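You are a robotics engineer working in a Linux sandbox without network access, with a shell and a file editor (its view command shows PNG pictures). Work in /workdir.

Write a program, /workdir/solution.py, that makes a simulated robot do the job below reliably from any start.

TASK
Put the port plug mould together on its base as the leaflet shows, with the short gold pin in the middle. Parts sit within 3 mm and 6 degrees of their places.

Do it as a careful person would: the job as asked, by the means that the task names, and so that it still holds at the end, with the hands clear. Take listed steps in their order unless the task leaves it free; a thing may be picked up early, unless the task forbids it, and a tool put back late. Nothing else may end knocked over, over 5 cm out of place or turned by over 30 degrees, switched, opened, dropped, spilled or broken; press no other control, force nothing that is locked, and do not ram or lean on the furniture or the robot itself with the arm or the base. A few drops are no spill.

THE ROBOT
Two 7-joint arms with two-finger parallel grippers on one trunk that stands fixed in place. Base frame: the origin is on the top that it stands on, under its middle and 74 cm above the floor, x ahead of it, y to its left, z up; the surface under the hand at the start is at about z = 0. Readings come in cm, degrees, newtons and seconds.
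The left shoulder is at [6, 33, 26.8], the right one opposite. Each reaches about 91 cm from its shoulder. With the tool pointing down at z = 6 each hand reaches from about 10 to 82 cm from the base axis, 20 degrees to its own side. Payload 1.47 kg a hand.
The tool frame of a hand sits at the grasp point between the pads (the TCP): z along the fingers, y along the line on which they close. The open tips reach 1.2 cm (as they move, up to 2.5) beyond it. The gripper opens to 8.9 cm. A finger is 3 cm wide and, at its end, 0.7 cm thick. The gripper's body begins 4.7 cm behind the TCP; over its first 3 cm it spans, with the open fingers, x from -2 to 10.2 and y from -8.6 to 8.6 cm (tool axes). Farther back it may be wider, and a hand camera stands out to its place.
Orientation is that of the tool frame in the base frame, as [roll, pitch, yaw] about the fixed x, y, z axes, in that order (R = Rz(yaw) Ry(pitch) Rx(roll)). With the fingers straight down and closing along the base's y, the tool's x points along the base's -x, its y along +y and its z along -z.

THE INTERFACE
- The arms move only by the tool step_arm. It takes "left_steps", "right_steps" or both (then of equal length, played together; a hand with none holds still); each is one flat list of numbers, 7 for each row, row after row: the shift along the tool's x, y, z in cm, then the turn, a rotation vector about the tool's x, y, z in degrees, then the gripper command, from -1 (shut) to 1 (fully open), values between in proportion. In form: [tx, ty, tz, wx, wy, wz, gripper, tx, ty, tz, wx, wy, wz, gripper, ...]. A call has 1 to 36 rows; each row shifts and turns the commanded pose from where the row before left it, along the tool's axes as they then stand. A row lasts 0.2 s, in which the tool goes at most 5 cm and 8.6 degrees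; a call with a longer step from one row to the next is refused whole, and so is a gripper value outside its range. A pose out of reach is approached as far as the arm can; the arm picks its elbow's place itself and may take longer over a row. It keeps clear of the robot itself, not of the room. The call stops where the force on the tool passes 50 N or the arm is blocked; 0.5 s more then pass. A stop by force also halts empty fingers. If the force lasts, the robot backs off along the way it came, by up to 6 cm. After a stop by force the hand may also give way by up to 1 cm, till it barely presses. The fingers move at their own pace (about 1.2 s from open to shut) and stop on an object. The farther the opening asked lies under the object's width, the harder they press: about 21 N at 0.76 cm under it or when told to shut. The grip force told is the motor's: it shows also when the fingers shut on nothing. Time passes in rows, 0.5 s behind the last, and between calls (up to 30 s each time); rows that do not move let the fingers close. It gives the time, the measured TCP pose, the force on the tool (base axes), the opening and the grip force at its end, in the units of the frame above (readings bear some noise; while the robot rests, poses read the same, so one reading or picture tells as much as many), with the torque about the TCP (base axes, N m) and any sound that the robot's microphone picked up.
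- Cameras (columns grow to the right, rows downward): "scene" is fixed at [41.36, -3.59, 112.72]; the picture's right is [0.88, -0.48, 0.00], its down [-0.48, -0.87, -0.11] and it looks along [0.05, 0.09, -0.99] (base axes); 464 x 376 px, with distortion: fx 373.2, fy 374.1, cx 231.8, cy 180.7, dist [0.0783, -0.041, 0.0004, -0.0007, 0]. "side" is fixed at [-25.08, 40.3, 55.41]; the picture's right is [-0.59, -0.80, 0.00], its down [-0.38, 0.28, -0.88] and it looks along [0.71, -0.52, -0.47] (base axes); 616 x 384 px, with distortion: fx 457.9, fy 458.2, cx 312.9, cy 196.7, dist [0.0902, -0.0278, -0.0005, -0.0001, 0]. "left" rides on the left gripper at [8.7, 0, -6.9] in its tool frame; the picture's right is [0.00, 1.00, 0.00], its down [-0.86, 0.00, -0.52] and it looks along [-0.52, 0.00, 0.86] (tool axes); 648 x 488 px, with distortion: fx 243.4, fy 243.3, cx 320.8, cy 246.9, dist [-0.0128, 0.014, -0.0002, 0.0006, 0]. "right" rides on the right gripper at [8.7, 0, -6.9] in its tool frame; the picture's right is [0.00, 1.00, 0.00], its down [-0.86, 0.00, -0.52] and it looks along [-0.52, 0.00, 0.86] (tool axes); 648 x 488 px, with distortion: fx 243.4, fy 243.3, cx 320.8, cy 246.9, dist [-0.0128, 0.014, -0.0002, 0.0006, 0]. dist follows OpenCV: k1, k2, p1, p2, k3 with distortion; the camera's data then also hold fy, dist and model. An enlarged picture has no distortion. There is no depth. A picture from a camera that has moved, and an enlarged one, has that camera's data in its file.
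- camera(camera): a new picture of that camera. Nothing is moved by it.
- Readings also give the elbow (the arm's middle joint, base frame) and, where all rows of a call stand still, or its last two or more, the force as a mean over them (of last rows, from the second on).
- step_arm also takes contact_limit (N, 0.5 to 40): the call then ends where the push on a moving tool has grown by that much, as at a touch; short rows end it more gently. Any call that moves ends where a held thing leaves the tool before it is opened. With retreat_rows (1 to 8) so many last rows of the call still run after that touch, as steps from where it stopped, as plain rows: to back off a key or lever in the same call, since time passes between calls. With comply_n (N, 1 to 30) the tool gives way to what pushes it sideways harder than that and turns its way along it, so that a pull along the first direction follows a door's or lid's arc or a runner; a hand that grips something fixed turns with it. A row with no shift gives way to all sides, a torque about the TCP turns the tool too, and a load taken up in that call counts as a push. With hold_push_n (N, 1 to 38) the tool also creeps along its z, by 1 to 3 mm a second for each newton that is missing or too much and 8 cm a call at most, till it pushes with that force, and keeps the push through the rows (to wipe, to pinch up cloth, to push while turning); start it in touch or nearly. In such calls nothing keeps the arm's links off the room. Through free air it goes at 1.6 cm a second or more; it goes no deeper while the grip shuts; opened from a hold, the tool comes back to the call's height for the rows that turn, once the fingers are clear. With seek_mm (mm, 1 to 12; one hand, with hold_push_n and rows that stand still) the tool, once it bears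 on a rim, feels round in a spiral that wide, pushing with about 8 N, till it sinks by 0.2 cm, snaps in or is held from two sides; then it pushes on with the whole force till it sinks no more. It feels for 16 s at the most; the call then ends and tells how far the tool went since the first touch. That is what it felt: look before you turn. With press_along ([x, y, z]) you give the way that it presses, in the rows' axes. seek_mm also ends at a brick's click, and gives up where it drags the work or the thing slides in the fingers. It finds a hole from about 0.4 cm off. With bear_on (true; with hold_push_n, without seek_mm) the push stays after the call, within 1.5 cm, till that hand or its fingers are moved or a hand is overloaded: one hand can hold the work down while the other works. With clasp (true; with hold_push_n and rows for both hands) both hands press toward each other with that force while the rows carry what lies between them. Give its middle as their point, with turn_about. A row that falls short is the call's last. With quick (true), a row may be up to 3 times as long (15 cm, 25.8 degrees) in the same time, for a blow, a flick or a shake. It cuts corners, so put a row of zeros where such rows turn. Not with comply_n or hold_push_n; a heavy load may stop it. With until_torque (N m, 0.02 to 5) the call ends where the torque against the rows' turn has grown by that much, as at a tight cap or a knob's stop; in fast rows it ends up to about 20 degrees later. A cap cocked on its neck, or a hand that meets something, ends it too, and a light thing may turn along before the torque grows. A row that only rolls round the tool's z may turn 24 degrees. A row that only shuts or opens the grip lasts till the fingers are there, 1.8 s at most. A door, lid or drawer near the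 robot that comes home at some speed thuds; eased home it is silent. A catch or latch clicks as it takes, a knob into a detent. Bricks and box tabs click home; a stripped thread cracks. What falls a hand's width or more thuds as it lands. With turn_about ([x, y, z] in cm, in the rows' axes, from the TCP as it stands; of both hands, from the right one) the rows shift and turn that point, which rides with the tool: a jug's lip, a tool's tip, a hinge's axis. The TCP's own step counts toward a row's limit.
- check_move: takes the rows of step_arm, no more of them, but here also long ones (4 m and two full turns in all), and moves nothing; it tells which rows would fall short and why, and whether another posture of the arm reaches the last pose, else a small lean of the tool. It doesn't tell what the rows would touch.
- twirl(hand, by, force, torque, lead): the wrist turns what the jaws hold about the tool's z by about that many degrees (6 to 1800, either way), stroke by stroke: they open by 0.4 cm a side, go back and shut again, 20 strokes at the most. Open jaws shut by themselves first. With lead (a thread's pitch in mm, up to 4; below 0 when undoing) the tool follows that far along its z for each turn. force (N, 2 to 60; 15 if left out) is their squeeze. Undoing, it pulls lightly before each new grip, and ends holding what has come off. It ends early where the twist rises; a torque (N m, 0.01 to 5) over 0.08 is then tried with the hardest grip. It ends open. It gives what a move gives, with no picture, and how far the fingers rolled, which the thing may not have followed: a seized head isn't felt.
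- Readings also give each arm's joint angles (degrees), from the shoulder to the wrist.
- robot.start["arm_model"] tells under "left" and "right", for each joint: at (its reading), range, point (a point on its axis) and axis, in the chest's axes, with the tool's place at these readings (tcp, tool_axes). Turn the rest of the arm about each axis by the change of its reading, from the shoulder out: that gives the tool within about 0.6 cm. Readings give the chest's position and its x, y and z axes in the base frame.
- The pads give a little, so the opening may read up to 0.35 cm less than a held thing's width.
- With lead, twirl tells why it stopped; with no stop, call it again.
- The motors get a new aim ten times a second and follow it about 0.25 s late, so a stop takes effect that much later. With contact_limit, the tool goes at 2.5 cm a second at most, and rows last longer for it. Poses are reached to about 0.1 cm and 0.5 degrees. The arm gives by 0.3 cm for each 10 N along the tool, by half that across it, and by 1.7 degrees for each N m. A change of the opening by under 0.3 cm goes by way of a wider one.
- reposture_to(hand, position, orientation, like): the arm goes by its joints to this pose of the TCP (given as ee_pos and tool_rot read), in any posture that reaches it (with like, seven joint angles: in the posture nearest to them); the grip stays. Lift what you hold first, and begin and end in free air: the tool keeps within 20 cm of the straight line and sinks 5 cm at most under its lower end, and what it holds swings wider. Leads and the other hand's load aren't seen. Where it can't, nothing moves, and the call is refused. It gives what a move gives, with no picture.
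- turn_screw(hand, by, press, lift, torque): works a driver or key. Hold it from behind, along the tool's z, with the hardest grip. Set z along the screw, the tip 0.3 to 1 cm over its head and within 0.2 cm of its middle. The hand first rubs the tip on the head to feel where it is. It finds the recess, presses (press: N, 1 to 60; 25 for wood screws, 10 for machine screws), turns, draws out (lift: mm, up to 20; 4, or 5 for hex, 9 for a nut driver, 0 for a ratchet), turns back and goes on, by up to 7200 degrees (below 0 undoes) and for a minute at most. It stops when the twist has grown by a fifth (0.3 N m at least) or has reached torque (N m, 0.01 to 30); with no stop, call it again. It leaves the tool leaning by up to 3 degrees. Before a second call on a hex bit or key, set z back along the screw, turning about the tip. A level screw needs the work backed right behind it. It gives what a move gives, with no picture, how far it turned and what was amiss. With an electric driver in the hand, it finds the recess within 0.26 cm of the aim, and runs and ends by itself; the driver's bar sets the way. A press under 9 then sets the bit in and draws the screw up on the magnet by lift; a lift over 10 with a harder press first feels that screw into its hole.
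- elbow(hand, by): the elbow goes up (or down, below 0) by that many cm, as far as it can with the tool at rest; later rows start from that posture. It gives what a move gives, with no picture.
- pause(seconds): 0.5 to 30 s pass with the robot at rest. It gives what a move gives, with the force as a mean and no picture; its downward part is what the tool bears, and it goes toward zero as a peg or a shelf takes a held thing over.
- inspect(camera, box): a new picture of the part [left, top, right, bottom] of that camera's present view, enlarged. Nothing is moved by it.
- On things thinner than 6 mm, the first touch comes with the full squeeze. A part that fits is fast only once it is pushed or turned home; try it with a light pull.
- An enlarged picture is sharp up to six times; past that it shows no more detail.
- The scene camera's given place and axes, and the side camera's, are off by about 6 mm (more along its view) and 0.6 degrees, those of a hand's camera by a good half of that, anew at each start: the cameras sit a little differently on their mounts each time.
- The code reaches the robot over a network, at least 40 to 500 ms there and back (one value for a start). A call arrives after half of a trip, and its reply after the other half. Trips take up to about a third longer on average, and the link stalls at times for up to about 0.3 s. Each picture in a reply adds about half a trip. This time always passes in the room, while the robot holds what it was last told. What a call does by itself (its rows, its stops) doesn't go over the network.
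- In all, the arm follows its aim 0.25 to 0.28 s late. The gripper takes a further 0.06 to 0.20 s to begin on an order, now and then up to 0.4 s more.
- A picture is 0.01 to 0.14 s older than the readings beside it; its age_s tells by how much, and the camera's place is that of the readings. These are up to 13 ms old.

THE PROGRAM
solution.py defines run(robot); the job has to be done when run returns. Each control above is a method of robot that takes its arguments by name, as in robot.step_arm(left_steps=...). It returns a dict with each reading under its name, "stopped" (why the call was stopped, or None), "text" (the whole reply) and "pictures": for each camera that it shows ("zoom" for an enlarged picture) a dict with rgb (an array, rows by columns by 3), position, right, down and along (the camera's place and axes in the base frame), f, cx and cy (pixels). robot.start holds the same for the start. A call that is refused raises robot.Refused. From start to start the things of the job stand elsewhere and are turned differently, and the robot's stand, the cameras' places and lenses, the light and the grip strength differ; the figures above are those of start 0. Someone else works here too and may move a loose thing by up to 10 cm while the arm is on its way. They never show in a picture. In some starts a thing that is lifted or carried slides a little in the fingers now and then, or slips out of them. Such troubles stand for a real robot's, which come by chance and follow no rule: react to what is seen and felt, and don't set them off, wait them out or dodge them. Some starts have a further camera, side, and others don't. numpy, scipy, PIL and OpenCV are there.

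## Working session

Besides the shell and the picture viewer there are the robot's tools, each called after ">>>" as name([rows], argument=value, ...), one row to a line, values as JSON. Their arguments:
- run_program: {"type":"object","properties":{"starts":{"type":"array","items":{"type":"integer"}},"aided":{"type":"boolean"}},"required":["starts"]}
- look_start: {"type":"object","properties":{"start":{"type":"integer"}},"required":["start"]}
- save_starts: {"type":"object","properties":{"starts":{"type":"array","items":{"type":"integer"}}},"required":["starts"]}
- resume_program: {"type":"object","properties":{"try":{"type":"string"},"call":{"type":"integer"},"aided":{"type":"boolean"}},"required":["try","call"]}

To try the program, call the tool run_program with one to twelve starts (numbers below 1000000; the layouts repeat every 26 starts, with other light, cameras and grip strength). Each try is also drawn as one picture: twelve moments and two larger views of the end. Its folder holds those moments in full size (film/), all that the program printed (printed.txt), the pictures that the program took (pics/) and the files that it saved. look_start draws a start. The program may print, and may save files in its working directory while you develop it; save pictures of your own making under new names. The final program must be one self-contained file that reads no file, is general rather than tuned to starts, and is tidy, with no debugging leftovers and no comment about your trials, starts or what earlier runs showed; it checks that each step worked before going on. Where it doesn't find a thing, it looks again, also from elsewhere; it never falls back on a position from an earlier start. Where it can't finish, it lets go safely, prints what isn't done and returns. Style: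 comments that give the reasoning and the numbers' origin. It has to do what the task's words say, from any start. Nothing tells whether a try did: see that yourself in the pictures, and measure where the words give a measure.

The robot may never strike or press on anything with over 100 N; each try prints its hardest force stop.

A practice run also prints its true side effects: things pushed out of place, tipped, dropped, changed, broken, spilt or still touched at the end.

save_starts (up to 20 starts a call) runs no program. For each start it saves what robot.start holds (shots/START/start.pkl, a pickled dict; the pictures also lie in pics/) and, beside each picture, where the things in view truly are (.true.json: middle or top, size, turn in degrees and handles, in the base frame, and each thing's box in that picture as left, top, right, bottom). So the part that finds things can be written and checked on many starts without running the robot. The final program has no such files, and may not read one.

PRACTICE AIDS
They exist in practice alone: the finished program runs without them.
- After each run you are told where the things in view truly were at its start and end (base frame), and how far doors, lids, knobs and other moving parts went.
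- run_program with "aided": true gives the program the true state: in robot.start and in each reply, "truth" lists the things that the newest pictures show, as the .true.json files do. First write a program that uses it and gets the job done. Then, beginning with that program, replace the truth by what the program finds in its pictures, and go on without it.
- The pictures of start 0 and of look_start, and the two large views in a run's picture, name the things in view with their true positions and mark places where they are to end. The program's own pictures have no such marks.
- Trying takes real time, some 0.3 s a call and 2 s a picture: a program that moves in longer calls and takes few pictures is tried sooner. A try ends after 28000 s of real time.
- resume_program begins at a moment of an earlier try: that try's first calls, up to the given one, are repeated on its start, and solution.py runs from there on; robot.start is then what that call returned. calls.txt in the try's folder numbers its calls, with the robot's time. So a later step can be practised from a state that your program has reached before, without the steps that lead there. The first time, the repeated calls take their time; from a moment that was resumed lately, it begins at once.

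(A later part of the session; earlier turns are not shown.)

```bash
cd /workdir; cat src/25_body.py src/30_vision.py
```

```text
# ---------------------------------------------------------------------------
# The robot's body, measured on pictures of it from the fixed cameras
# ---------------------------------------------------------------------------

HANDS = ("left", "right")
FULL_OPENING = 8.88
WRIST = 24.7    # from the TCP back to the flange's axis crossing
WRIST_REACH = 72.2    # from the shoulder to that crossing, at the most
# Balls that cover the right arm with all joints at 0 (the left is its mirror image):
# the link they ride on (0 is the fixed foot), x, y, z from the shoulder, radius.
ARM_BALLS = np.array([
    (0, 0, 0, -24, 6.3), (0, 0, 0, -19, 5.4), (0, 0, 0, -14, 5.4), (0, 0, 0, -8, 5.4),
    (1, 0, 0, 0, 5.5), (1, 0, -2, 0, 5.5),
    (2, 0, 7.5, 0, 5.5), (2, 0, 7, 5, 5.2), (2, 0, 4, 10, 5), (2, 0, 8, 14, 4.2), (2, 0, 0, 14, 5),
    (3, 0, 0, 20, 5), (3, 2.5, 0, 25, 5), (3, 5.25, 0, 29.3, 5), (3, 5.25, 2, 29.3, 5),
    (4, 5.25, -7, 29.3, 5), (4, 3, -6.5, 34, 5), (4, -2.5, 0, 36, 4.8), (4, -1, -3, 39, 4.5), (4, -2.5, 0, 43, 4.5),
    (5, -2.5, 0, 48, 4.5), (5, -2.5, -3, 52, 4), (5, -2.5, -7, 57, 3.2), (5, -2.5, -7, 63.5, 3.8),
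    (6, -2.5, 0, 63.5, 4.8), (6, -10.1, 0, 63.5, 4.8), (6, -10.1, 0, 69, 4.8)])
# Between the arms stands a mast on a round foot and a bracket; it leans away from the table.
MAST = Shape([(-4, 7.35, -2.65, 2.65, 8.8, 10.9), (-3.7, 3.7, -3.1, 3.1, 4.5, 6.4)],
             rods=[(0, 0, 5.0, 0, 4.5), (0, 0, 2.8, 6.4, 8.8), (-7.3, 0, 3.9, 7.5, 12.3)],
             balls=[(-0.3 - 0.26 * rise, 0, 11 + rise, max(2.1, rise / 9)) for rise in range(0, 76, 2)])


def finger_tips(opening):
    """How far the tips reach beyond the TCP: each finger swings on a 5.5 cm link."""
    return math.sqrt(5.5 ** 2 - (opening / 2 - 0.9) ** 2) - 2.97


def gripper(opening):
    """The hand's shape in the tool frame."""
    y, tip = opening / 2, finger_tips(opening)
    finger = [(-1.6, 1.6, y, y + 0.7, tip - 4.1, tip),                    # pad
              (-0.9, 0.9, y + 0.7, y + 1.3, tip - 4.1, tip - 0.9),        # its back
              (-1.5, 1.5, y + 0.3, y + 2.5, tip - 5.6, tip - 3.7),        # knuckles
              (-1.5, 1.5, y + 0.3, y + 3.9, tip - 8.5, tip - 5.2)]
    mirrored = [(x0, x1, -y1, -y0, z0, z1) for x0, x1, y0, y1, z0, z1 in finger]
    body = [(-2.0, 2.0, -5.0, 5.0, -7.7, -4.7), (-3.0, 3.0, -5.6, 5.6, -10.5, -7.7), (-3.8, 3.8, -5.6, 5.6, -17, -10.5),
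            (-5.7, -3.6, -1.7, 1.7, -12.6, -8.2), (3.0, 8.0, -1.2, 1.2, -12.6, -8.4),    # a plug, the camera's strut
            (7.6, 8.6, -1.25, 1.25, -9.6, -7.0), (8.6, 11.0, -1.25, 1.25, -9.6, -6.3)]   # the camera
    return Shape(finger + mirrored + body)


def fingers_and_nose(opening):
    """The part of the hand that its own camera can see."""
    return Shape(gripper(opening).boxes[:9])


class Chain:
    """One arm's kinematics, for many postures at once (n x 7 joint angles)."""

    def __init__(self, start, hand):
        model = start["arm_model"][hand]
        chest = frame(np.array(start["chest axes"], float).T, start["chest position"])
        self.at, self.range = np.array(model["at"], float), np.array(model["range"], float)
        self.points = moved(chest, model["point"])
        self.axes = np.array(model["axis"]) @ chest[:3, :3].T
        self.axes /= length(self.axes)[:, None]
        self.skews = np.array([np.cross(np.eye(3), axis) for axis in self.axes])
        self.rest = chest @ frame(Rotation.from_matrix(np.array(model["tool_axes"]).T).as_matrix(), model["tcp"])
        self.shoulder, self.side = self.points[0], 1 if hand == "right" else -1
        self.refused = np.zeros((0, 7))    # postures that the controller would not take
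        self.link_of, self.radii = ARM_BALLS[:, 0].astype(int), ARM_BALLS[:, 4]
        centres = np.column_stack([ARM_BALLS[:, 1:4] * (1, self.side, 1) + self.shoulder, np.ones(len(ARM_BALLS))])
        self.centres = np.linalg.solve(self.links(np.zeros((1, 7)))[0, self.link_of], centres[..., None])

    def links(self, postures):
        """How the foot and each link have moved from where the model describes them."""
        angles = np.radians(postures - self.at)[..., None, None]
        joints = np.tile(np.eye(4), (len(postures), 8, 1, 1))
        spins = np.eye(3) + np.sin(angles) * self.skews + (1 - np.cos(angles)) * (self.skews @ self.skews)
        joints[:, 1:, :3, :3] = spins
        joints[:, 1:, :3, 3] = self.points - (spins @ self.points[..., None])[..., 0]
        for i in range(2, 8):
            joints[:, i] = joints[:, i - 1] @ joints[:, i]
        return joints

    def refuse(self, *postures):
        self.refused = np.vstack([self.refused, *postures])

    def tools(self, postures):
        return self.links(postures)[:, 7] @ self.rest

    def balls(self, postures):
        return (self.links(postures)[:, self.link_of] @ self.centres)[..., :3, 0]

    def solve(self, goals, postures, swivel=True):
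        """Postures near the given ones that reach the goals, and which of them do.

        Without swivel the third joint stays as given, which settles the elbow's place.
        """
        postures = np.array(postures, float)
        busy = np.arange(len(postures))
        # Stay 8 degrees off the joints' ends, where the controller swings the elbow about.
        low, high = self.range[:, 0] + 8, self.range[:, 1] - 8
        for _ in range(40):
            links = self.links(postures[busy])
            tools = links[:, 7] @ self.rest
            # A radian weighs as much as 30 cm, about the hand's length.
            errors = np.hstack([goals[busy, :3, 3] - tools[:, :3, 3],
                                30 * np.radians(twist(goals[busy, :3, :3] @ tools[:, :3, :3].transpose(0, 2, 1)))])
            open_ = length(errors) > 0.02
            busy, links, tools, errors = busy[open_], links[open_, :7], tools[open_], errors[open_]
            if not len(busy):
                break
            axes = (links[..., :3, :3] @ self.axes[..., None])[..., 0]
            points = (links[..., :3, :3] @ self.points[..., None])[..., 0] + links[..., :3, 3]
            effect = np.concatenate([cross(axes, tools[:, None, :3, 3] - points), 30 * axes], 2)
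            effect[:, 2] *= swivel
            steps = (effect @ np.linalg.solve(effect.transpose(0, 2, 1) @ effect + np.eye(6), errors[..., None]))[..., 0]
            steps /= np.maximum(1, np.abs(steps).max(1, keepdims=True) / 0.4)
            postures[busy] = np.clip(postures[busy] + np.degrees(steps), low, high)
        return postures, ~np.isin(np.arange(len(postures)), busy)

    def guesses(self, goals, swivel):
        """Elbow-up postures that face the goals, to start solving from."""
        wrists = goals[:, :3, 3] - WRIST * goals[:, :3, 2] - self.shoulder
        facing = np.degrees(np.arctan2(wrists[:, 1], wrists[:, 0]))
        # The last joint reads 0 with the camera on the hand's far side; the tool's y tells its heading.
        heading = np.degrees(np.arctan2(goals[:, 0, 1], -goals[:, 1, 1]))
        out = length(wrists[:, :2])
        postures = np.zeros((len(goals), 7))
        postures[:, 0] = facing * self.side - swivel
        postures[:, 1] = np.interp(out, (10, 40, 70), (-45, 0, 60))
        postures[:, 2] = swivel
        postures[:, 3] = np.interp(out, (10, 40, 70), (165, 125, 50))
        postures[:, 5] = 60
        postures[:, 6] = wrapped(facing - heading) * self.side
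        return postures


# ---------------------------------------------------------------------------
# Seeing: colour says where a thing may be, its edges say exactly where it is
# ---------------------------------------------------------------------------

class View:
    """One picture as that of an ideal pinhole camera, with what stood in its way."""

    def __init__(self, picture, mount, blockers, wood=None, told=None):
        given = frame(Rotation.from_matrix(np.column_stack(
            [picture["right"], picture["down"], picture["along"]])).as_matrix(), picture["position"])
        self.told = given if told is None else told
        self.pose = self.told @ mount    # the mount is how the camera really sits, off its told pose
        self.blockers = list(blockers)
        self.f = float(picture["f"])
        # The given centre counts from a pixel's corner, OpenCV from its middle.
        self.centre = np.array([picture["cx"], picture["cy"]], float) - 0.5
        self.rgb = np.ascontiguousarray(picture["rgb"])
        self.size = np.array(self.rgb.shape[1::-1])
        if np.any(picture.get("dist", 0)):
            real, ideal = (np.array([[self.f, 0, self.centre[0]], [0, fy, self.centre[1]], [0, 0, 1]])
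                           for fy in (picture.get("fy", self.f), self.f))
            maps = cv2.initUndistortRectifyMap(real, np.array(picture["dist"], float), None, ideal,
                                               tuple(int(n) for n in self.size), cv2.CV_32FC1)
            self.rgb = cv2.remap(self.rgb, *maps, cv2.INTER_CUBIC, borderMode=cv2.BORDER_REPLICATE)
        self._wood, self._slopes, self._colours, self._covered = wood, {}, None, None

    @property
    def eye(self):
        return self.pose[:3, 3]

    def project(self, points):
        """Pixels of the points, and which of them fall inside the picture."""
        local = (points - self.eye) @ self.pose[:3, :3]
        pixels = self.f * local[..., :2] / np.maximum(local[..., 2:], 1e-3) + self.centre
        return pixels, (local[..., 2] > 1) & (pixels > 2).all(-1) & (pixels < self.size - 3).all(-1)

    def zoom_at(self, point):
        """Pixels for each cm at that point."""
        return self.f / max((point - self.eye) @ self.pose[:3, 2], 1)

    def flow(self, points):
        """How each point's pixel moves with the point: n x 2 x 3."""
        local = (points - self.eye) @ self.pose[:3, :3]
        axes = self.pose[:3, :3].T
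        return (axes[:2] - (local[:, :2] / local[:, 2:])[..., None] * axes[2]) * (self.f / local[:, 2, None, None])

    def sees(self, points, others=()):
        seen = self.project(points)[1]
        # The robot's outline is known to some mm only, the measured things' exactly.
        for things, grow in ((self.blockers, 0.1), (others, -0.02)):
            for thing in things:
                seen[seen] = ~thing.hides(points[seen], self.eye, grow)
        return seen

    def slopes(self, blur=0.8):
        """Gradients of the three colours; the root evens out dark and bright parts."""
        if blur not in self._slopes:
            image = cv2.GaussianBlur(np.sqrt(self.rgb.astype(np.float32) + 8) * 20, (0, 0), blur)
            self._slopes[blur] = [cv2.Sobel(image, cv2.CV_32F, *way, scale=blur / 6.4) for way in ((1, 0), (0, 1))]
        return self._slopes[blur]

    def tints(self):
        """log(R/G), log(B/G) and log brightness of each pixel."""
        image = cv2.GaussianBlur(self.rgb.astype(np.float32), (0, 0), 0.7) + 5
        red, green, blue = cv2.split(np.log(image))
        return cv2.merge([red - green, blue - green, np.log(image.mean(2))])

    @property
    def wood(self):
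        """The table's tint in this picture: it stands for the camera's cast and exposure."""
        if self._wood is None or len(self._wood) < 3:
            tints = self.tints()[::4, ::4].reshape(-1, 3)
            tints = tints[tints[:, 2] > np.median(tints[:, 2]) - 0.5]
            usual, reaches = (WOOD, (0.2, 0.15, 0.1, 0.06)) if self._wood is None else (self._wood, (0.07,))
            found = np.append(usual, np.median(tints[:, 2]))
            for reach in reaches:
                near = length(tints[:, :2] - found[:2]) < reach
                if near.mean() > 0.02:
                    found = np.median(tints[near], 0)
            self._wood = found
        return self._wood

    def colours(self):
        """Each pixel's place in COLOURS."""
        if self._colours is None:
            tints = self.tints() - self.wood.astype(np.float32)
            nearest = np.full(tints.shape[:2], np.inf, np.float32)
            self._colours = np.zeros(tints.shape[:2], np.uint8)
            for index, samples in enumerate(COLOURS.values()):
                for red, blue, bright in samples:
                    # Light changes brightness much more than tint, so brightness counts little.
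                    gap = (tints[..., 0] - red) ** 2 + (tints[..., 1] - blue) ** 2 + 0.03 * (tints[..., 2] - bright) ** 2
                    self._colours[gap < nearest] = index
                    nearest = np.minimum(nearest, gap)
        return self._colours

    def coloured(self, points, names):
        """1 where a point shows one of these colours, 0 where another, NaN where it's unseen."""
        if self._covered is None:
            # One ray for each square of 6 pixels tells where the robot or the leaflet is in the way.
            rows, columns = (np.arange(2.5, n + 3, 6) for n in self.size[::-1])
            rays = np.insert((grid(rows, columns)[:, ::-1] - self.centre) / self.f, 2, 1, axis=1) @ self.pose[:3, :3].T
            ends = self.eye + rays * (self.eye[2] / np.maximum(-rays[:, 2:], 0.2))
            self._covered = np.zeros(len(ends), bool)
            for thing in self.blockers:
                self._covered[~self._covered] = thing.hides(ends[~self._covered], self.eye, 0.2)
            self._covered = self._covered.reshape(len(rows), -1)
        pixels, inside = self.project(points)
        x, y = np.moveaxis(np.clip(np.rint(pixels), 0, self.size - 1).astype(int), -1, 0)
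        wanted = np.array([name in names for name in COLOURS], np.float32)
        return np.where(inside & ~self._covered[y // 6, x // 6], wanted[self.colours()[y, x]], np.float32(np.nan))


def outline(thing, view, others=()):
    """The thing's edge points that the view sees: places, pixels and normals in the picture."""
    eye = moved(inverse(thing.pose), view.eye)
    local, along = thing.shape.edges(eye)
    points, along = moved(thing.pose, local), along @ thing.pose[:3, :3].T
    keep = ~thing.shape.hides(local, eye, -0.02) & (points[:, 2] > 0.15)
    # An edge along the table or the base is blurred by its contact shadow, so it is left out.
    if thing.pose[2, 3] < 2 and lean_of(thing.pose) < 45:
        keep &= local[:, 2] > 0.02
    keep[keep] = view.sees(points[keep], others)
    points, along = points[keep], along[keep]
    way = np.einsum("nij,nj->ni", view.flow(points), along)
    keep = length(way) > 0.15 * view.zoom_at(thing.pose[:3, 3])
    return points[keep], view.project(points[keep])[0], (way[:, ::-1] * (-1, 1))[keep] / length(way[keep])[:, None]


def nearest_edges(view, pixels, normals, reach):
    """How far along each normal the best edge lies (in pixels), and whether there is one."""
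    steps = np.arange(-math.ceil(reach) - 1, math.ceil(reach) + 1.1, 0.5)
    x, y = (pixels[:, :, None] + normals[:, :, None] * steps).astype(np.float32).transpose(1, 0, 2)
    gx, gy = (cv2.remap(slope, x, y, cv2.INTER_CUBIC) for slope in view.slopes())
    nx, ny = normals[:, None, :1], normals[:, None, 1:]
    across, along = length(gx * nx + gy * ny), length(gy * nx - gx * ny)
    before, here, after = across[:, :-2], across[:, 1:-1], across[:, 2:]
    # Grain makes slopes of up to about 2.5; a true edge is steeper and runs the right way.
    peak = (here >= before) & (here > after) & (here > 1.7 * along[:, 1:-1]) & (here > 2.5)
    best = (peak * np.sqrt(here) * np.exp(-1.4 * (steps[1:-1] / reach) ** 2)).argmax(1)
    pick = np.arange(len(pixels)), best
    before, here, after = before[pick], here[pick], after[pick]
    return steps[1:-1][best] + 0.25 * (before - after) / np.minimum(before - 2 * here + after, -1e-6), peak[pick]


def freedom(xy=0.0, z=0.0, lean=0.0, yaw=0.0):
    """How far (cm, degrees) a fit may take a pose from the expected one; 0 holds it."""
    return np.maximum([xy, xy, z, math.radians(lean), math.radians(lean), math.radians(yaw)], 1e-6)


class Fit:
    """A pose found by its edges, and the share of the visible edges that bear it out."""

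    def __init__(self, pose, share=0.0, count=0):
        self.pose, self.share, self.count = pose, share, count


def fit(thing, views, loose, others=(), reach=0.3, about=None, mount=None):
    """Draws the thing's edges onto those in the views, searching ever more narrowly.

    loose counts along and about the axes of the pose about (else level ones at the thing's foot).
    With a mount, the views' camera mount is fitted too, and changed in place.
    """
    now = Thing(thing.shape, thing.pose)
    about = shift(*thing.pose[:3, 3]) if about is None else about
    pivot, axes = about[:3, 3], about[:3, :3]
    stiff = 1 / np.concatenate([loose, MOUNT_ERROR if mount is not None else np.full(6, 1e-6)]) ** 2
    total = np.zeros(12)
    for narrowing in (1, 1, 0.5, 0.25, 0.12, 0.06, 0.06):
        rows, gaps, widths, count = [], [], [], 0
        for view in views:
            points, pixels, normals = outline(now, view, others)
            if len(points):
                # Bevels make the shapes uncertain by some 0.3 mm, however close the view.
                width = np.clip(max(reach * narrowing, 0.06) * view.zoom_at(pivot), 2, 30)
                gap, found = nearest_edges(view, pixels, normals, width)
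                pull = np.einsum("ni,nij->nj", normals, view.flow(points))
                rows.append(np.hstack([pull @ axes, cross(points - pivot, pull) @ axes, -pull @ view.pose[:3, :3],
                                       -cross(points - view.eye, pull) @ view.pose[:3, :3]])[found])
                gaps.append(gap[found])
                widths.append(np.full(found.sum(), width / 4))
                count += len(points)
        if sum(map(len, gaps)) < 6:
            return Fit(now.pose)
        rows, gaps, widths = np.vstack(rows), np.concatenate(gaps), np.concatenate(widths)
        step = np.zeros(12)
        for _ in range(5):
            # Neighbouring points err together, so each counts as if it were 5 widths uncertain.
            weighted = rows.T / (widths ** 2 + (gaps - rows @ step) ** 2) / 25
            step = np.linalg.solve(weighted @ rows + np.diag(stiff), weighted @ gaps - stiff * total)
        total += step
        now.pose = nudged(now.pose, np.append(axes @ step[:3], axes @ step[3:6]), pivot)
        if mount is not None:
            mount[:] = mount @ nudged(np.eye(4), step[6:], np.zeros(3))
            for view in views:
                view.pose = view.told @ mount
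    return Fit(now.pose, np.sum(np.abs(gaps - rows @ step) < 2.4 * widths) / count, count)


def fit_held(part, view, tool, others=()):
    """Where a held part is: most likely as it was, or else slid down between the pads and perhaps swung.

    One picture tells little of how far off a small part is, so the fit must not shift it along the pads.
    """
    along, across = cross(tool[:3, 1], np.array([0, 0, 1.0])), tool[:3, 1]
    pads = frame(Rotation.from_matrix(np.column_stack([along, across, cross(along, across)])).as_matrix(),
                 moved(tool, (0, 0, finger_tips(part.kind.width) - part.kind.bite / 2)))
    still = fit(part, [view], np.array([0.03, 0.06, 0.06, 0.01, 0.025, 0.012]), others, 0.2, pads)
    if still.share > 0.9:
        return still
    slid = max((fit(Thing(part.shape, pads @ shift(z=-drop) @ turn("y", swing) @ inverse(pads) @ part.pose),
                    [view], np.array([0.04, 0.06, 0.2, 0.01, 0.06, 0.012]), others, 0.2, pads)
                for drop in (0, 0.3, 0.6, 0.9, 1.2) for swing in ((0,) if still.share > 0.7 else (0, -6, 6, -12, 12))),
               key=lambda found: found.share)
    return slid if slid.share > max(still.share + 0.12, 0.55) else still


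def snap(shape, poses, view, radius, others=()):
    """Slides each pose over a level disc and gives the few that lie best on the view's edges."""
    zoom = view.zoom_at(poses[0][:3, 3])
    size = length(shape.corners()[:, :2]).max()
    blur = next((b for b in (0.8, 1.6, 3.2) if b > zoom * min(radius, size) / 16), 6.4)
    gx, gy = view.slopes(blur)
    step = max(1.5 * blur / zoom, radius / 24)
    slides = grid(*[np.arange(-(radius // step), radius // step + 1) * step] * 2)
    slides = slides[length(slides) <= radius]
    scores = np.zeros((len(poses), len(slides)))
    for i, pose in enumerate(poses):
        points, pixels, normals = (a[::1 + len(a) // 150] for a in outline(Thing(shape, pose), view, others))
        if len(points) < 8:
            continue
        at = pixels[:, :, None] + view.flow(points)[:, :, :2] @ slides.T
        x, y = at.astype(np.float32).transpose(1, 0, 2)
        dx, dy = cv2.remap(gx, x, y, cv2.INTER_LINEAR), cv2.remap(gy, x, y, cv2.INTER_LINEAR)
        nx, ny = normals.T.astype(np.float32)[:, :, None, None]
        across, along = ((dx * nx + dy * ny) ** 2).sum(2), ((dy * nx - dx * ny) ** 2).sum(2)
        # Any clear edge counts about 1, so that one glaring edge can't outvote the rest.
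        scores[i] = ((across - along) / (across + along + 60)).sum(0) / (len(points) + 10)
    best, floor = [], max(0.7 * scores.max(), 0)
    while len(best) < 3 and scores.max() > floor:
        i, j = np.unravel_index(scores.argmax(), scores.shape)
        best.append(shift(*slides[j]) @ poses[i])
        scores[:, length(slides - slides[j]) < 2.5 * step] = 0
    return best or [poses[len(poses) // 2]]


def spots(kind, rest, view, low, high, most):
    """The level poses between low and high where the view shows a patch of the kind's colours and size.

    rest is the attitude in which it stands or lies on the table.
    """
    corners = moved(rest, kind.shape.corners())
    top = BASE.shape.boxes[0, 2, 1] if kind is BASE else corners[:, 2].max()
    upright_round = kind.round and lean_of(rest) < 1
    if kind.round and not upright_round:
        top /= 2
    cell = 0.25 if kind.radius < 3 else 0.5
    xs, ys = (np.arange(a, b, cell) for a, b in zip(low, high))
    patch = view.coloured(grid(xs, ys, [top]), kind.colours).reshape(len(xs), len(ys))
    half = int((length(corners[:, :2]).max() + 1.5) / cell)
    best, best_yaw = np.zeros(patch.shape, np.float32), np.zeros(patch.shape)
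    for yaw in [0] if upright_round else range(0, 360 if kind.round else 180, 15):
        inside = np.zeros((2 * half + 1,) * 2, np.uint8)
        hull = cv2.convexHull(np.rint(moved(turn("z", yaw), corners)[:, 1::-1] / cell + half).astype(np.int32))
        cv2.fillConvexPoly(inside, hull, 1)
        around = cv2.dilate(inside, np.ones((5, 5), np.uint8)) - inside
        # What is unseen counts a little against the patch, so a half hidden thing still shows.
        score = (cv2.filter2D(np.nan_to_num(patch, nan=0.3), -1, inside / inside.sum())
                 - 0.8 * cv2.filter2D(np.nan_to_num(patch, nan=0.4), -1, around / around.sum()))
        best_yaw[score > best] = yaw
        best = np.maximum(best, score)
    found = []
    while len(found) < most and best.max() > 0.2:
        i, j = np.unravel_index(best.argmax(), best.shape)
        found.append(flat(xs[i], ys[j], best_yaw[i, j]) @ rest)
        cv2.circle(best, (int(j), int(i)), int(max(1.5, kind.radius / 2) / cell), 0, -1)
    return found


def settle(kind, pose, view, others=(), radius=2.0, swing=15):
    """From a rough pose on the table to a fitted one."""
    turns = [0] if kind.round and lean_of(pose) < 1 else spaced(-swing, swing, 30 / max(kind.radius, 4))
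    poses = [nudged(pose, np.radians([0, 0, 0, 0, 0, a]), pose[:3, 3]) for a in turns]
    # Far out, the arm's readings err by up to 2 mm in height. The larger a thing, the better its size tells that.
    loose = freedom(xy=0.5, z=0.03 * kind.radius, yaw=5 * (len(poses) > 1))
    fits = [fit(Thing(kind.shape, pose), [view], loose, others, min(0.3, radius / 2))
            for pose in snap(kind.shape, poses, view, radius, others)]
    return max(fits, key=lambda found: found.share * found.count / (found.count + 20))


def colour_share(part, view, others=()):
    """How much of what the view shows of the part has its colours (NaN if it shows none of it)."""
    eye = moved(inverse(part.pose), view.eye)
    local = part.shape.skin()
    # Tops show the colour best; a part that isn't upright or has no top to speak of shows it all over.
    if part.upright and part.kind not in (GOLD_PIN, STEEL_PIN):
        local = local[local[:, 2] > part.kind.height - 0.3]
    local = local[~part.shape.hides(local, eye, -0.02)] * (0.8, 0.8, 1)
    points = moved(part.pose, local)
    shown = view.coloured(points[view.sees(points, others)], part.kind.colours)
    shown = shown[~np.isnan(shown)]
    return shown.mean() if len(shown) > 2 else math.nan


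def find_leaflet(base, views):
    """The front edge of the leaflet, which faces a long side of the base; None if it isn't seen."""
    board = moved(LEAFLET_STANCE, np.vstack([grid(spaced(-20, 20, 5), [1.2], [0]),
                                             grid([-20, -10, 0, 10, 20], [4, 8, 12, 16, 22, 28], [0])]))
    table = np.vstack([grid(spaced(-20, 20, 5), [-1.2], [0]),
                       moved(LEAFLET_STANCE, grid([-22.2, 22.2], [0.5, 2, 4, 6, 9, 12], [0]))])
    poses = np.array([base @ turn("z", side) @ flat(*place) for side in (0, 180)
                      for place in grid(spaced(-27, 27, 1.5), spaced(18, 32, 1), spaced(-12, 12, 3))])
    # Each point votes: the table's wood should show round the board, and not on it.
    votes = 0
    for view, (points, sign) in itertools.product(views, ((table, 1), (board, -1))):
        placed = points @ poses[:, :3, :3].transpose(0, 2, 1) + poses[:, None, :3, 3]
        votes += sign * np.nansum(view.coloured(placed, ("wood",)) - 0.5, 1)
    rough = poses[votes.argmax()] @ LEAFLET_STANCE
    found = fit(Thing(LEAFLET, rough), views, freedom(xy=1, yaw=3), reach=1.5)
    return found.pose @ inverse(LEAFLET_STANCE) if votes.max() > 15 and found.count > 40 else None
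```

```bash
cd /workdir; cat src/40_plan.py src/50_rig.py
```

```text
# ---------------------------------------------------------------------------
# Planning: ways for one arm that keep clear of the room, the robot and the parts
# ---------------------------------------------------------------------------

DOWN = turn("y", 180)
CARRY_HEIGHT = 14.5     # loads and finger tips travel 3 cm over the pillars
TIP_CLEARANCE = 0.18    # between the finger tips and what a part rests on: the arm's error in height
BENT = 33               # degrees of the fourth joint; at 23 the arm is straight and can't be steered


class Space:
    """What one arm must keep clear of. Its gaps are what is left over the margins, in cm."""

    def __init__(self, chain, table, room, other_arm, things):
        self.chain, self.to_table = chain, inverse(table)
        self.room, self.other_arm = room, other_arm
        self.mould = Thing(Shape([(-10, 10, -5, 5, 0, 13)]), table)
        self.tall = [thing for thing in things if moved(thing.pose, thing.shape.corners())[:, 2].max() > 5]
        self.loose = np.vstack([moved(thing.pose, thing.shape.skin()) for thing in things])
        # The margins stand for what is not known of the places: of the mast, the leaflet and the other arm.
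        balls = [np.insert(moved(thing.pose, thing.shape.skin()), 3, 0.5 if thing.shape is MAST else 1.2, axis=1)
                 for thing in room]
        balls += [MAST.balls + (0, 0, 0, 1.2), other_arm[0].shape.balls + (0, 0, 0, 3)]
        balls.append(np.insert(moved(other_arm[1].pose, other_arm[1].shape.corners()), 3, 5, axis=1))
        self.balls = np.vstack(balls)

    def _walls(self, points):
        local = moved(self.to_table, points)
        return np.minimum(TABLE_HIGH[1] - local[..., 1], local[..., 0] - TABLE_LOW[0])

    def arm_gaps(self, postures, hand):
        link, radii = self.chain.link_of, self.chain.radii
        centres = self.chain.balls(postures)
        moving = centres[:, link >= 2]
        gaps = [self._walls(moving) - 1.5, moving[..., 2] - 6, self.mould.distance(moving) - 1.5]
        gaps += [thing.distance(moving) - 1.5 for thing in self.room + self.tall]
        gaps += [thing.distance(moving) - 3 for thing in self.other_arm]
        gaps = (np.min(gaps, 0) - radii[link >= 2]).min(1)
        # The wrist and the hand against the same arm's foot and shoulder.
        near, far = link <= 2, link >= 5
        apart = length(centres[:, near, None] - centres[:, None, far]) - radii[near, None] - radii[far]
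        tools = self.chain.tools(postures)
        to_hand = hand.distance((centres[:, link <= 3] - tools[:, None, :3, 3]) @ tools[:, :3, :3]) - radii[link <= 3]
        return np.min([gaps, apart.min((1, 2)) - 1, to_hand.min(1) - 1.5], 0)

    def hand_gaps(self, tools, hand, margin):
        """The margin is the one to keep from the parts. Gaps over 2 cm all read 2."""
        corners = hand.corners()
        placed = corners @ tools[:, :3, :3].transpose(0, 2, 1) + tools[:, None, :3, 3]
        gaps = np.minimum(self._walls(placed).min(1) - 1.5, 2)
        # The tips may come close to the table, so it only counts once they would touch.
        gaps[placed[..., 2].min(1) < 0.1] = -1
        balls = np.vstack([self.balls, np.insert(self.loose, 3, margin, axis=1)])
        reach = balls[:, 3:] + 2
        within = ((balls[:, :3] > placed.min((0, 1)) - reach) & (balls[:, :3] < placed.max((0, 1)) + reach)).all(1)
        balls, reach = balls[within], reach[within]
        for i, tool in enumerate(tools):
            local = (balls[:, :3] - tool[:3, 3]) @ tool[:3, :3]
            close = ((local > corners.min(0) - reach) & (local < corners.max(0) + reach)).all(1)
            if close.any():
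                gaps[i] = min(gaps[i], (hand.distance(local[close]) - balls[close, 3]).min())
        return gaps

    def allowed(self, postures):
        """Which postures are well away from those that the controller has turned down."""
        return (np.abs(postures[:, None] - self.chain.refused).max(2) > 6).all(1)

    def route(self, start, goal, hand, chance):
        """Postures to pass, with straight joint moves between them; None if there is no way."""
        ends = np.array([start, goal])
        # An end that is already inside a margin only asks that the way gets no worse than that.
        arm_floor = min(0, self.arm_gaps(ends, hand).min() - 0.2)
        hand_floor = min(0, self.hand_gaps(self.chain.tools(ends), hand, 2).min() - 0.2)
        lowest = min(CARRY_HEIGHT - 1, self._lowest(ends, hand).min() - 0.5)

        def free(postures):
            good = (self._lowest(postures, hand) > lowest) & (self.arm_gaps(postures, hand) > arm_floor)
            good &= self.allowed(postures) & (postures[:, 3] > BENT) | (np.abs(postures - start).max(1) < 12)
            if good.any():
                good[good] = self.hand_gaps(self.chain.tools(postures[good]), hand, 2) > hand_floor
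            return good

        def advance(a, b):
            """How far a straight move from a gets toward b."""
            way = np.linspace(a, b, 3 + int(np.abs((b - a) * JOINT_SWEEP).sum() / 3))
            for at in range(1, len(way), 12):
                good = free(way[at:at + 12])
                if not good.all():
                    return way[max(at + good.argmin() - 2, 0)], False
            return b, True

        def shortened(way):
            """The way without its start, and without every posture that it can do without."""
            kept, at = [], 0
            while at < len(way) - 1:
                at = next(i for i in range(len(way) - 1, at, -1) if i == at + 1 or advance(way[at], way[i])[1])
                kept.append(way[at])
            return kept

        # Mostly the straight way does, or one with the upper arm raised a little at its ends.
        for lift in np.outer((0, 5, 12, 22), (0, -1, 0, 0, 0, 0, 0)):
            way = [start, start + lift, goal + lift, goal]
            if all(advance(a, b)[1] for a, b in zip(way, way[1:])):
                return shortened(way)
        # Else a tree grows from each end, by turns toward a random posture and toward the other, till they meet.
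        trees, low, high = ([[start]], [[goal]]), self.chain.range[:, 0] + 12, self.chain.range[:, 1] - 12
        mine = [start]
        for count in range(300):
            other = min(trees[1 - count % 2], key=lambda way: length((way[-1] - mine[-1]) * JOINT_SWEEP))
            end, met = advance(other[-1], mine[-1])
            if met:
                return shortened(other + mine[::-1] if count % 2 else mine + other[::-1])
            trees[1 - count % 2].append(other + [end])
            spread = chance.normal(size=7) * JOINT_SPREAD * chance.uniform(0.3, 1 + count / 100)
            via = np.clip(start + chance.random() * (goal - start) + spread, low, high)
            near = min(trees[1 - count % 2], key=lambda way: length((way[-1] - via) * JOINT_SWEEP))
            mine = near + [advance(near[-1], via)[0]]
            trees[1 - count % 2].append(mine)
        return None

    def _lowest(self, postures, hand):
        tools = self.chain.tools(postures)
        return (tools[:, 2, :3] @ hand.corners().T).min(1) + tools[:, 2, 3]

    def postures(self, tools, hand, now, chance=None):
        """Postures that reach the tool poses, as (cost, which pose, posture), the best first.

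        They are plain elbow-up ones; with chance, any that random guesses lead to.
        """
        if not len(tools):
            return []
        if chance is None:
            which = np.tile(np.arange(len(tools)), 7)
            guesses = self.chain.guesses(tools[which], np.repeat((0, 20, -20, 45, -45, 75, -75), len(tools)))
        else:
            which = np.arange(400) % len(tools)
            guesses = self.chain.guesses(tools[which], 0) + chance.normal(size=(400, 7)) * (35, 25, 50, 20, 80, 40, 60)
        found, good = self.chain.solve(tools[which], guesses, swivel=chance is not None)
        # The wrist is straight at 0 of its sixth joint.
        good &= self.allowed(found) & (found[:, 3] > BENT + 3) & (np.abs(found[:, 5]) > 12) & (np.abs(found[:, ::2]).max(1) < 155)
        if not good.any():
            return []
        found, which = found[good], which[good]
        gaps = self.arm_gaps(found, hand)
        costs = (np.abs(found[:, 2]) / 40 + np.abs(found[:, 4]) / 120 + np.maximum(np.abs(found[:, 6]) - 100, 0) / 25
                 + np.maximum(55 - found[:, 3], 0) / 10 + np.maximum(found[:, 3] - 155, 0) / 10
                 + np.maximum(3 - gaps, 0) + np.abs((found - now) * JOINT_SWEEP).sum(1) / 150)
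        return [(costs[i], which[i], found[i]) for i in np.argsort(costs) if gaps[i] > 0]

    def follow(self, posture, tools, hand):
        """The posture after the tool has passed these poses, or None if the arm can't or would touch."""
        way = [posture]
        for tool in tools:
            found, good = self.chain.solve(tool[None], [way[-1]])
            if not good[0] or found[0, 3] < BENT:
                return None
            way.append(found[0])
        way = np.array(way)
        return way[-1] if self.arm_gaps(way, hand).min() > 0 and self.allowed(way).all() else None


# Roughly how far each joint swings the hand, in cm for a degree; and how widely to try it for a way round.
JOINT_SWEEP = np.array([1.0, 1.0, 0.7, 0.8, 0.4, 0.4, 0.2])
JOINT_SPREAD = np.array([20, 20, 25, 25, 20, 20, 30])


class Hold:
    """A part's pose in the tool frame, and its width between the pads."""

    def __init__(self, kind, pose, width):
        self.kind, self.pose, self.width = kind, pose, width

    def tool(self, pose):
        """Where the tool is when the part is at that pose."""
        return pose @ inverse(self.pose)

    def laden(self, hand):
        """The hand's shape with a box round the part."""
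        corners = moved(self.pose, self.kind.shape.corners())
        return Shape(np.vstack([hand.boxes, [np.column_stack([corners.min(0), corners.max(0)])]]))


def pad_points(tool, width):
    return moved(tool, grid(spaced(-1.6, 1.6, 0.1), [0], finger_tips(width) - spaced(0, 4, 0.1)))


def standing_hold(kind, tilt, width, yaw=0):
    """A hold on a standing part, evenly about its middle. The hand leans by tilt, its camera upward."""
    tool = turn("z", yaw) @ DOWN @ turn("y", tilt)
    pad = pad_points(tool, width)
    # A leaning pad touches with a corner only, so it goes deeper where the part allows.
    deepest = max(kind.height - kind.bite - abs(tilt) / 45 * (kind is not INSERT), TIP_CLEARANCE)
    rise = deepest - pad[:, 2].min()
    touching = pad[pad[:, 2] + rise <= kind.height]
    return Hold(kind, inverse(shift(*-touching[:, :2].mean(0), rise) @ tool), width)


def corner_hold(kind, tilt):
    """A hold with the pads' upper corners, which keeps the hand farthest from what stands behind the part."""
    tool = DOWN @ turn("y", tilt)
    # The pads' ends cross the part's axis at this height, 0.6 cm or more from their corners.
    crossing = kind.height - kind.bite * math.cos(math.radians(tilt)) ** 2
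    along = min(2.6, (crossing - TIP_CLEARANCE) / math.sin(math.radians(abs(tilt))))
    point = moved(tool, (math.copysign(along - 1.6, tilt), 0, finger_tips(kind.width)))
    return Hold(kind, inverse(shift(*-point) @ shift(z=crossing) @ tool), kind.width)


def pressing_hold(kind, tilt):
    """The finger tips set on a flat part's top, 3.2 cm apart: that suits the ring as well as the plates."""
    tool = DOWN @ turn("y", tilt)
    point = moved(tool, (-1.6 * np.sign(tilt), 0, finger_tips(3.2)))
    spot = Kind("spot", Shape(rods=[(0, 0, 0.1, 0, kind.height)]), ())
    return Hold(spot, inverse(shift(*-point) @ shift(z=kind.height) @ tool), 3.2)


def lying_hold(kind, tilt):
    """A hold on the top end of a lying part, with the hand leaning toward that end; None if it is too slight.

    Leaning by over 30 degrees, the hand can stand the part up, so the pads must then stay over its foot.
    """
    lying, tool = kind.rests[1], turn("z", 180 * (tilt < 0)) @ DOWN @ turn("y", tilt)
    tool = shift(z=TIP_CLEARANCE - pad_points(tool, kind.width)[:, 2].min()) @ tool
    for along in np.arange(-3, 8, 0.05):
        pad = pad_points(inverse(lying) @ shift(along) @ tool, kind.width)
        # The part's x points down, so these points cover its axis.
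        bite = kind.height - pad[pad[:, 0] > 0, 2].min(initial=99)
        if bite <= kind.bite and (abs(tilt) <= 30 or pad[:, 2].min() > TIP_CLEARANCE):
            return Hold(kind, inverse(shift(along) @ tool) @ lying, kind.width) if bite > 0.5 else None
    return None


def holds(part):
    """The ways to hold a part as it rests, in groups from the surest to the least sure."""
    kind = part.kind
    if not part.upright:
        return [[hold] for hold in (lying_hold(kind, tilt) for tilt in (60, 66, 54, -36, 0, 25, -20)) if hold]
    # The spacer block is also narrow enough along the mould's long way.
    ways = [(kind.width, 0)] + [(2.6, 90), (2.6, 270)] * (kind is SPACER)
    groups = [[standing_hold(kind, tilt, *way) for tilt in tilts for way in ways]
              for tilts in ((0,), (15, -15), (30, -30), (45,), (60,))]
    return groups + [[corner_hold(kind, tilt) for tilt in (-22, -32, 37)]] * kind.round


class Visit:
    """A checked way for a hand to a part's pose: to the posture, straight to the knee, then plumb down.

    high and knee are shifts from where the way ends; at the knee the finger tips are just over the part.
    """

    def __init__(self, cost, hand, pose, hold, opening, posture, high, knee):
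        self.cost, self.hand, self.pose, self.hold, self.opening = cost, hand, pose, hold, opening
        self.posture, self.high, self.knee = posture, high, knee


def best_visit(space, hand, now, poses, hold, margin=0.25, plays=(0.75, 0.45), chance=None, plumb=False):
    """The best of the part's poses at which this hand can take it up or set it down, or None.

    plays are the gaps to try between each open pad and the part.
    """
    best = None
    poses, tools = np.array(poses), np.array([hold.tool(pose) for pose in poses])
    within = length(tools[:, :3, 3] - WRIST * tools[:, :3, 2] - space.chain.shoulder) < WRIST_REACH
    if not within.any():
        return None
    poses, tools = poses[within], tools[within]
    shut = space.hand_gaps(tools, gripper(hold.width), margin)
    for play in plays:
        opening = min(hold.width + 2 * play, FULL_OPENING)
        shape = gripper(opening)
        gaps = np.minimum(shut, space.hand_gaps(tools, shape, margin))
        free = np.flatnonzero(gaps > 0)
        options = [(cost + 2 * max(1 - gaps[free[i]], 0) + 4 * (plays[0] - play), free[i], posture)
                   for cost, i, posture in space.postures(tools[free], shape, now, chance)]
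        for cost, i, posture in sorted(options, key=lambda option: option[0])[:20]:
            if best and cost > best.cost:
                break
            for knee, high in ways_up(tools[i], hold, space.mould.pose[:2, 3])[:1 if plumb else None]:
                line = np.array([shift(*offset) @ tools[i] for offset in (knee / 2, *np.linspace(knee, high, 13))])
                # Straight up, a part stays within its own outline; on a slant it needs checking.
                swept = hold.laden(shape) if high[:2].any() else shape
                top = space.follow(posture, line[1::4], shape)
                if top is not None and space.hand_gaps(line, swept, margin).min() > 0:
                    best = Visit(cost, hand, poses[i], hold, opening, top, high, knee)
                    break
    return best


def ways_up(tool, hold, middle):
    """Knees and ends of ways up to carrying height: plumb, or slanting toward the table's middle or the wrist."""
    heights = moved(tool @ hold.pose, hold.kind.shape.corners())[:, 2]
    tips = moved(tool, gripper(hold.width).corners())[:, 2].min()
    knee = np.array([0, 0, heights.max() + 1 - tips])
    rise = max(CARRY_HEIGHT - min(tips, heights.min()), 5)
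    inward, back = middle - tool[:2, 3], -tool[:2, 2]
    slants = [np.zeros(2)]
    if length(back) > 0.1:
        slants += [back * 0.6, back * 1.3]
    if length(inward) > 20:
        slants += [turn("z", aside)[:2, :2] @ inward / length(inward) * share
                   for aside, share in ((0, 0.3), (0, 0.8), (0, 1.6), (35, 1.2), (-35, 1.2))]
    return [(knee, np.append(slant * (rise - knee[2]), rise)) for slant in slants]


# ---------------------------------------------------------------------------
# The robot's controls, in terms of poses
# ---------------------------------------------------------------------------

class Setback(Exception):
    """A step didn't work out; the job takes a fresh look and tries it again."""


class Stuck(Exception):
    """There is nothing more to try."""


class Rig:
    def __init__(self, robot):
        self.robot, self.now = robot, robot.start
        self.chains = {hand: Chain(robot.start, hand) for hand in HANDS}
        self.aims = {hand: self.tool(hand) for hand in HANDS}
        self.samples = dict.fromkeys(HANDS, 1)    # how many readings the aim is known from
        self.rested = robot.start    # the last reply that came from a pause
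        self.openings = dict.fromkeys(HANDS, FULL_OPENING)
        self.screens = [Thing(MAST)]    # fixed things that stand in the cameras' way
        self.mounts = {camera: np.eye(4) for camera in robot.start["pictures"]}
        self.first = {camera: View(picture, np.eye(4), self._blockers(camera))
                      for camera, picture in robot.start["pictures"].items()}
        self.lenses = {hand: inverse(self.tool(hand)) @ self.first[hand].told for hand in HANDS}

    def tool(self, hand):
        return frame(Rotation.from_euler("xyz", self.now[hand + "_tool_rot"], degrees=True).as_matrix(),
                     self.now[hand + "_ee_pos"])

    def posture(self, hand):
        return np.array(self.now[hand + "_joint angles"], float)

    def width(self, hand):
        return float(np.clip(self.now[hand + "_gripper_width"], 0, FULL_OPENING))

    def body(self, hand, shape=gripper):
        """The arm and its hand as things."""
        chain = self.chains[hand]
        balls = np.column_stack([chain.balls(self.posture(hand)[None])[0], chain.radii])
        return [Thing(Shape(balls=balls)), Thing(shape(self.width(hand)), self.tool(hand))]

    def _blockers(self, camera):
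        return self.screens + [thing for hand in HANDS
                               for thing in self.body(hand, fingers_and_nose if hand == camera else gripper)]

    def look(self, camera, points=None):
        """A new picture: the whole view, or one enlarged round these points (None if they are out of sight)."""
        first = self.first[camera]
        if self.now is not self.rested:
            self.rest()
        # A picture's own data put a hand's camera up to 1.5 mm from where the readings do. The arm is
        # commanded by the readings, so those are what count.
        told = self.tool(camera) @ self.lenses[camera] if camera in HANDS else first.told
        if points is None:
            picture = self.robot.camera(camera=camera)["pictures"][camera]
        else:
            local = moved(inverse(told @ self.mounts[camera]), points)
            pixels = first.f * local[:, :2] / np.maximum(local[:, 2:], 1) + first.centre
            if not ((local[:, 2] > 1) & (pixels > 0).all(1) & (pixels < first.size).all(1)).any():
                return None
            low, high = np.clip([pixels.min(0), pixels.max(0)], 0, first.size)
            # Pictures are sharp up to six times.
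            size = first.size * np.clip(((high - low + 12) / first.size).max(), 1 / 6, 0.98)
            corner = np.clip((low + high - size) / 2, 0, first.size - size)
            box = [int(n) for n in (*corner, *(corner + size))]
            picture = self.robot.inspect(camera=camera, box=box)["pictures"]["zoom"]
        return View(picture, self.mounts[camera], self._blockers(camera), first.wood[:2], told)

    def look_at(self, camera, *things, border=1.0):
        corners = np.vstack([moved(thing.pose, thing.shape.corners()) for thing in things])
        return self.look(camera, (corners[:, None] + grid([-border, border], [-border, border], [0])).reshape(-1, 3))

    def rest(self):
        """Lets the arm settle, and takes new readings."""
        self.now = self.rested = self.robot.pause(seconds=0.5)

    def felt(self, hand):
        """The force on the resting hand, as a mean over half a second."""
        self.rest()
        return np.array(self.now[hand + "_force"], float)

    def rows(self, hand, poses, **options):
        """Takes the aim through these poses, one to a row. Gives why the arm stopped, or None."""
        command = 2 * self.openings[hand] / FULL_OPENING - 1
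        for at in range(0, len(poses), 36):
            way, numbers = [self.aims[hand], *poses[at:at + 36]], []
            for before, after in zip(way, way[1:]):
                step = inverse(before) @ after
                numbers += [*step[:3, 3], *twist(step), command]
            self.now = self.robot.step_arm(**{hand + "_steps": [float(n) for n in numbers]}, **options)
            tool, stop = self.tool(hand), self.now["stopped"]
            short = length(way[-1][:3, 3] - tool[:3, 3]) > 0.6
            if "on the row's line" in self.now["text"]:
                # After a touch the aim stays on the way, as far along as the tool got.
                fine = [a + (b - a) * share for a, b in zip(way, way[1:]) for share in np.linspace(0, 1, 21)]
                nearest = min(fine, key=lambda pose: length(pose[:3, 3] - tool[:3, 3]))
                self.aims[hand] = frame(Rotation.from_matrix(nearest[:3, :3]).as_matrix(), nearest[:3, 3])
            elif stop or short or set(options) - {"contact_limit"}:
                self.aims[hand], self.samples[hand] = tool, 0
            else:
                self.aims[hand] = way[-1]
            if stop or short:
                return stop or "the hand fell short"
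        return None

    def line(self, hand, goal, pace=2.5, **options):
        """Moves straight to the goal, at about pace cm a row; a fast move sets off and ends gently."""
        start = self.aims[hand]
        way = np.append(goal[:3, 3] - start[:3, 3], np.radians(twist(goal @ inverse(start))))
        count = math.ceil(max(length(way[:3]) / pace, math.degrees(length(way[3:])) / 6, 1))
        steps = [0.3, 0.6] + [1] * (count - 1) + [0.6, 0.3] if count > 1 and pace > 1 else [1] * count
        shares = np.cumsum(steps) / np.sum(steps)
        return self.rows(hand, [nudged(start, way * share, start[:3, 3]) for share in shares], **options)

    def sample(self, hand):
        """Learns from the free hand's pose where its aim is.

        The joints go in steps, which put the hand some 0.5 mm off its aim at random; so one reading counts only in part.
        """
        self.samples[hand] = min(self.samples[hand] + 1, 5)
        tool, aim = self.tool(hand), self.aims[hand]
        error = np.append((tool - aim)[:3, 3], np.radians(twist(tool @ inverse(aim))))
        self.aims[hand] = nudged(aim, error / self.samples[hand], aim[:3, 3])

    def open(self, hand, opening):
        """Opens or shuts the fingers; a row that does only that lasts till they are there."""
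        self.openings[hand] = min(opening, FULL_OPENING)
        self.rows(hand, [self.aims[hand]])

    def swing(self, hand, goal, pieces=1):
        """A straight joint move, cut into pieces that reposture_to takes as they are. Gives why it stopped, or None."""
        chain, start = self.chains[hand], self.posture(hand)
        for count in range(pieces, 9):
            places = chain.tools(np.linspace(start, goal, 8 * count + 1))[:, :3, 3]
            arcs = [places[8 * i:8 * i + 9] for i in range(count)]
            # It picks another way if the tool would stray 20 cm from the line or sink 5 cm under its lower end.
            if all(length(arc - np.linspace(arc[0], arc[-1], 9)).max() < 12
                   and arc[:, 2].min() > arc[::8, 2].min() - 3 for arc in arcs):
                break
        for posture in np.linspace(start, goal, count + 1)[1:]:
            tool = chain.tools(posture[None])[0]
            try:
                self.now = self.robot.reposture_to(
                    hand=hand, position=tool[:3, 3].tolist(), like=posture.tolist(),
                    orientation=Rotation.from_matrix(tool[:3, :3]).as_euler("xyz", degrees=True).tolist())
            except self.robot.Refused as refusal:
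                if pieces == 1:
                    return self.swing(hand, goal, min(3 * count, 8))
                chain.refuse(posture)
                return str(refusal)
            if self.now["stopped"]:
                self.aims[hand], self.samples[hand] = self.tool(hand), 0
                return self.now["stopped"]
            self.aims[hand], self.samples[hand] = tool, 3
        return None
```

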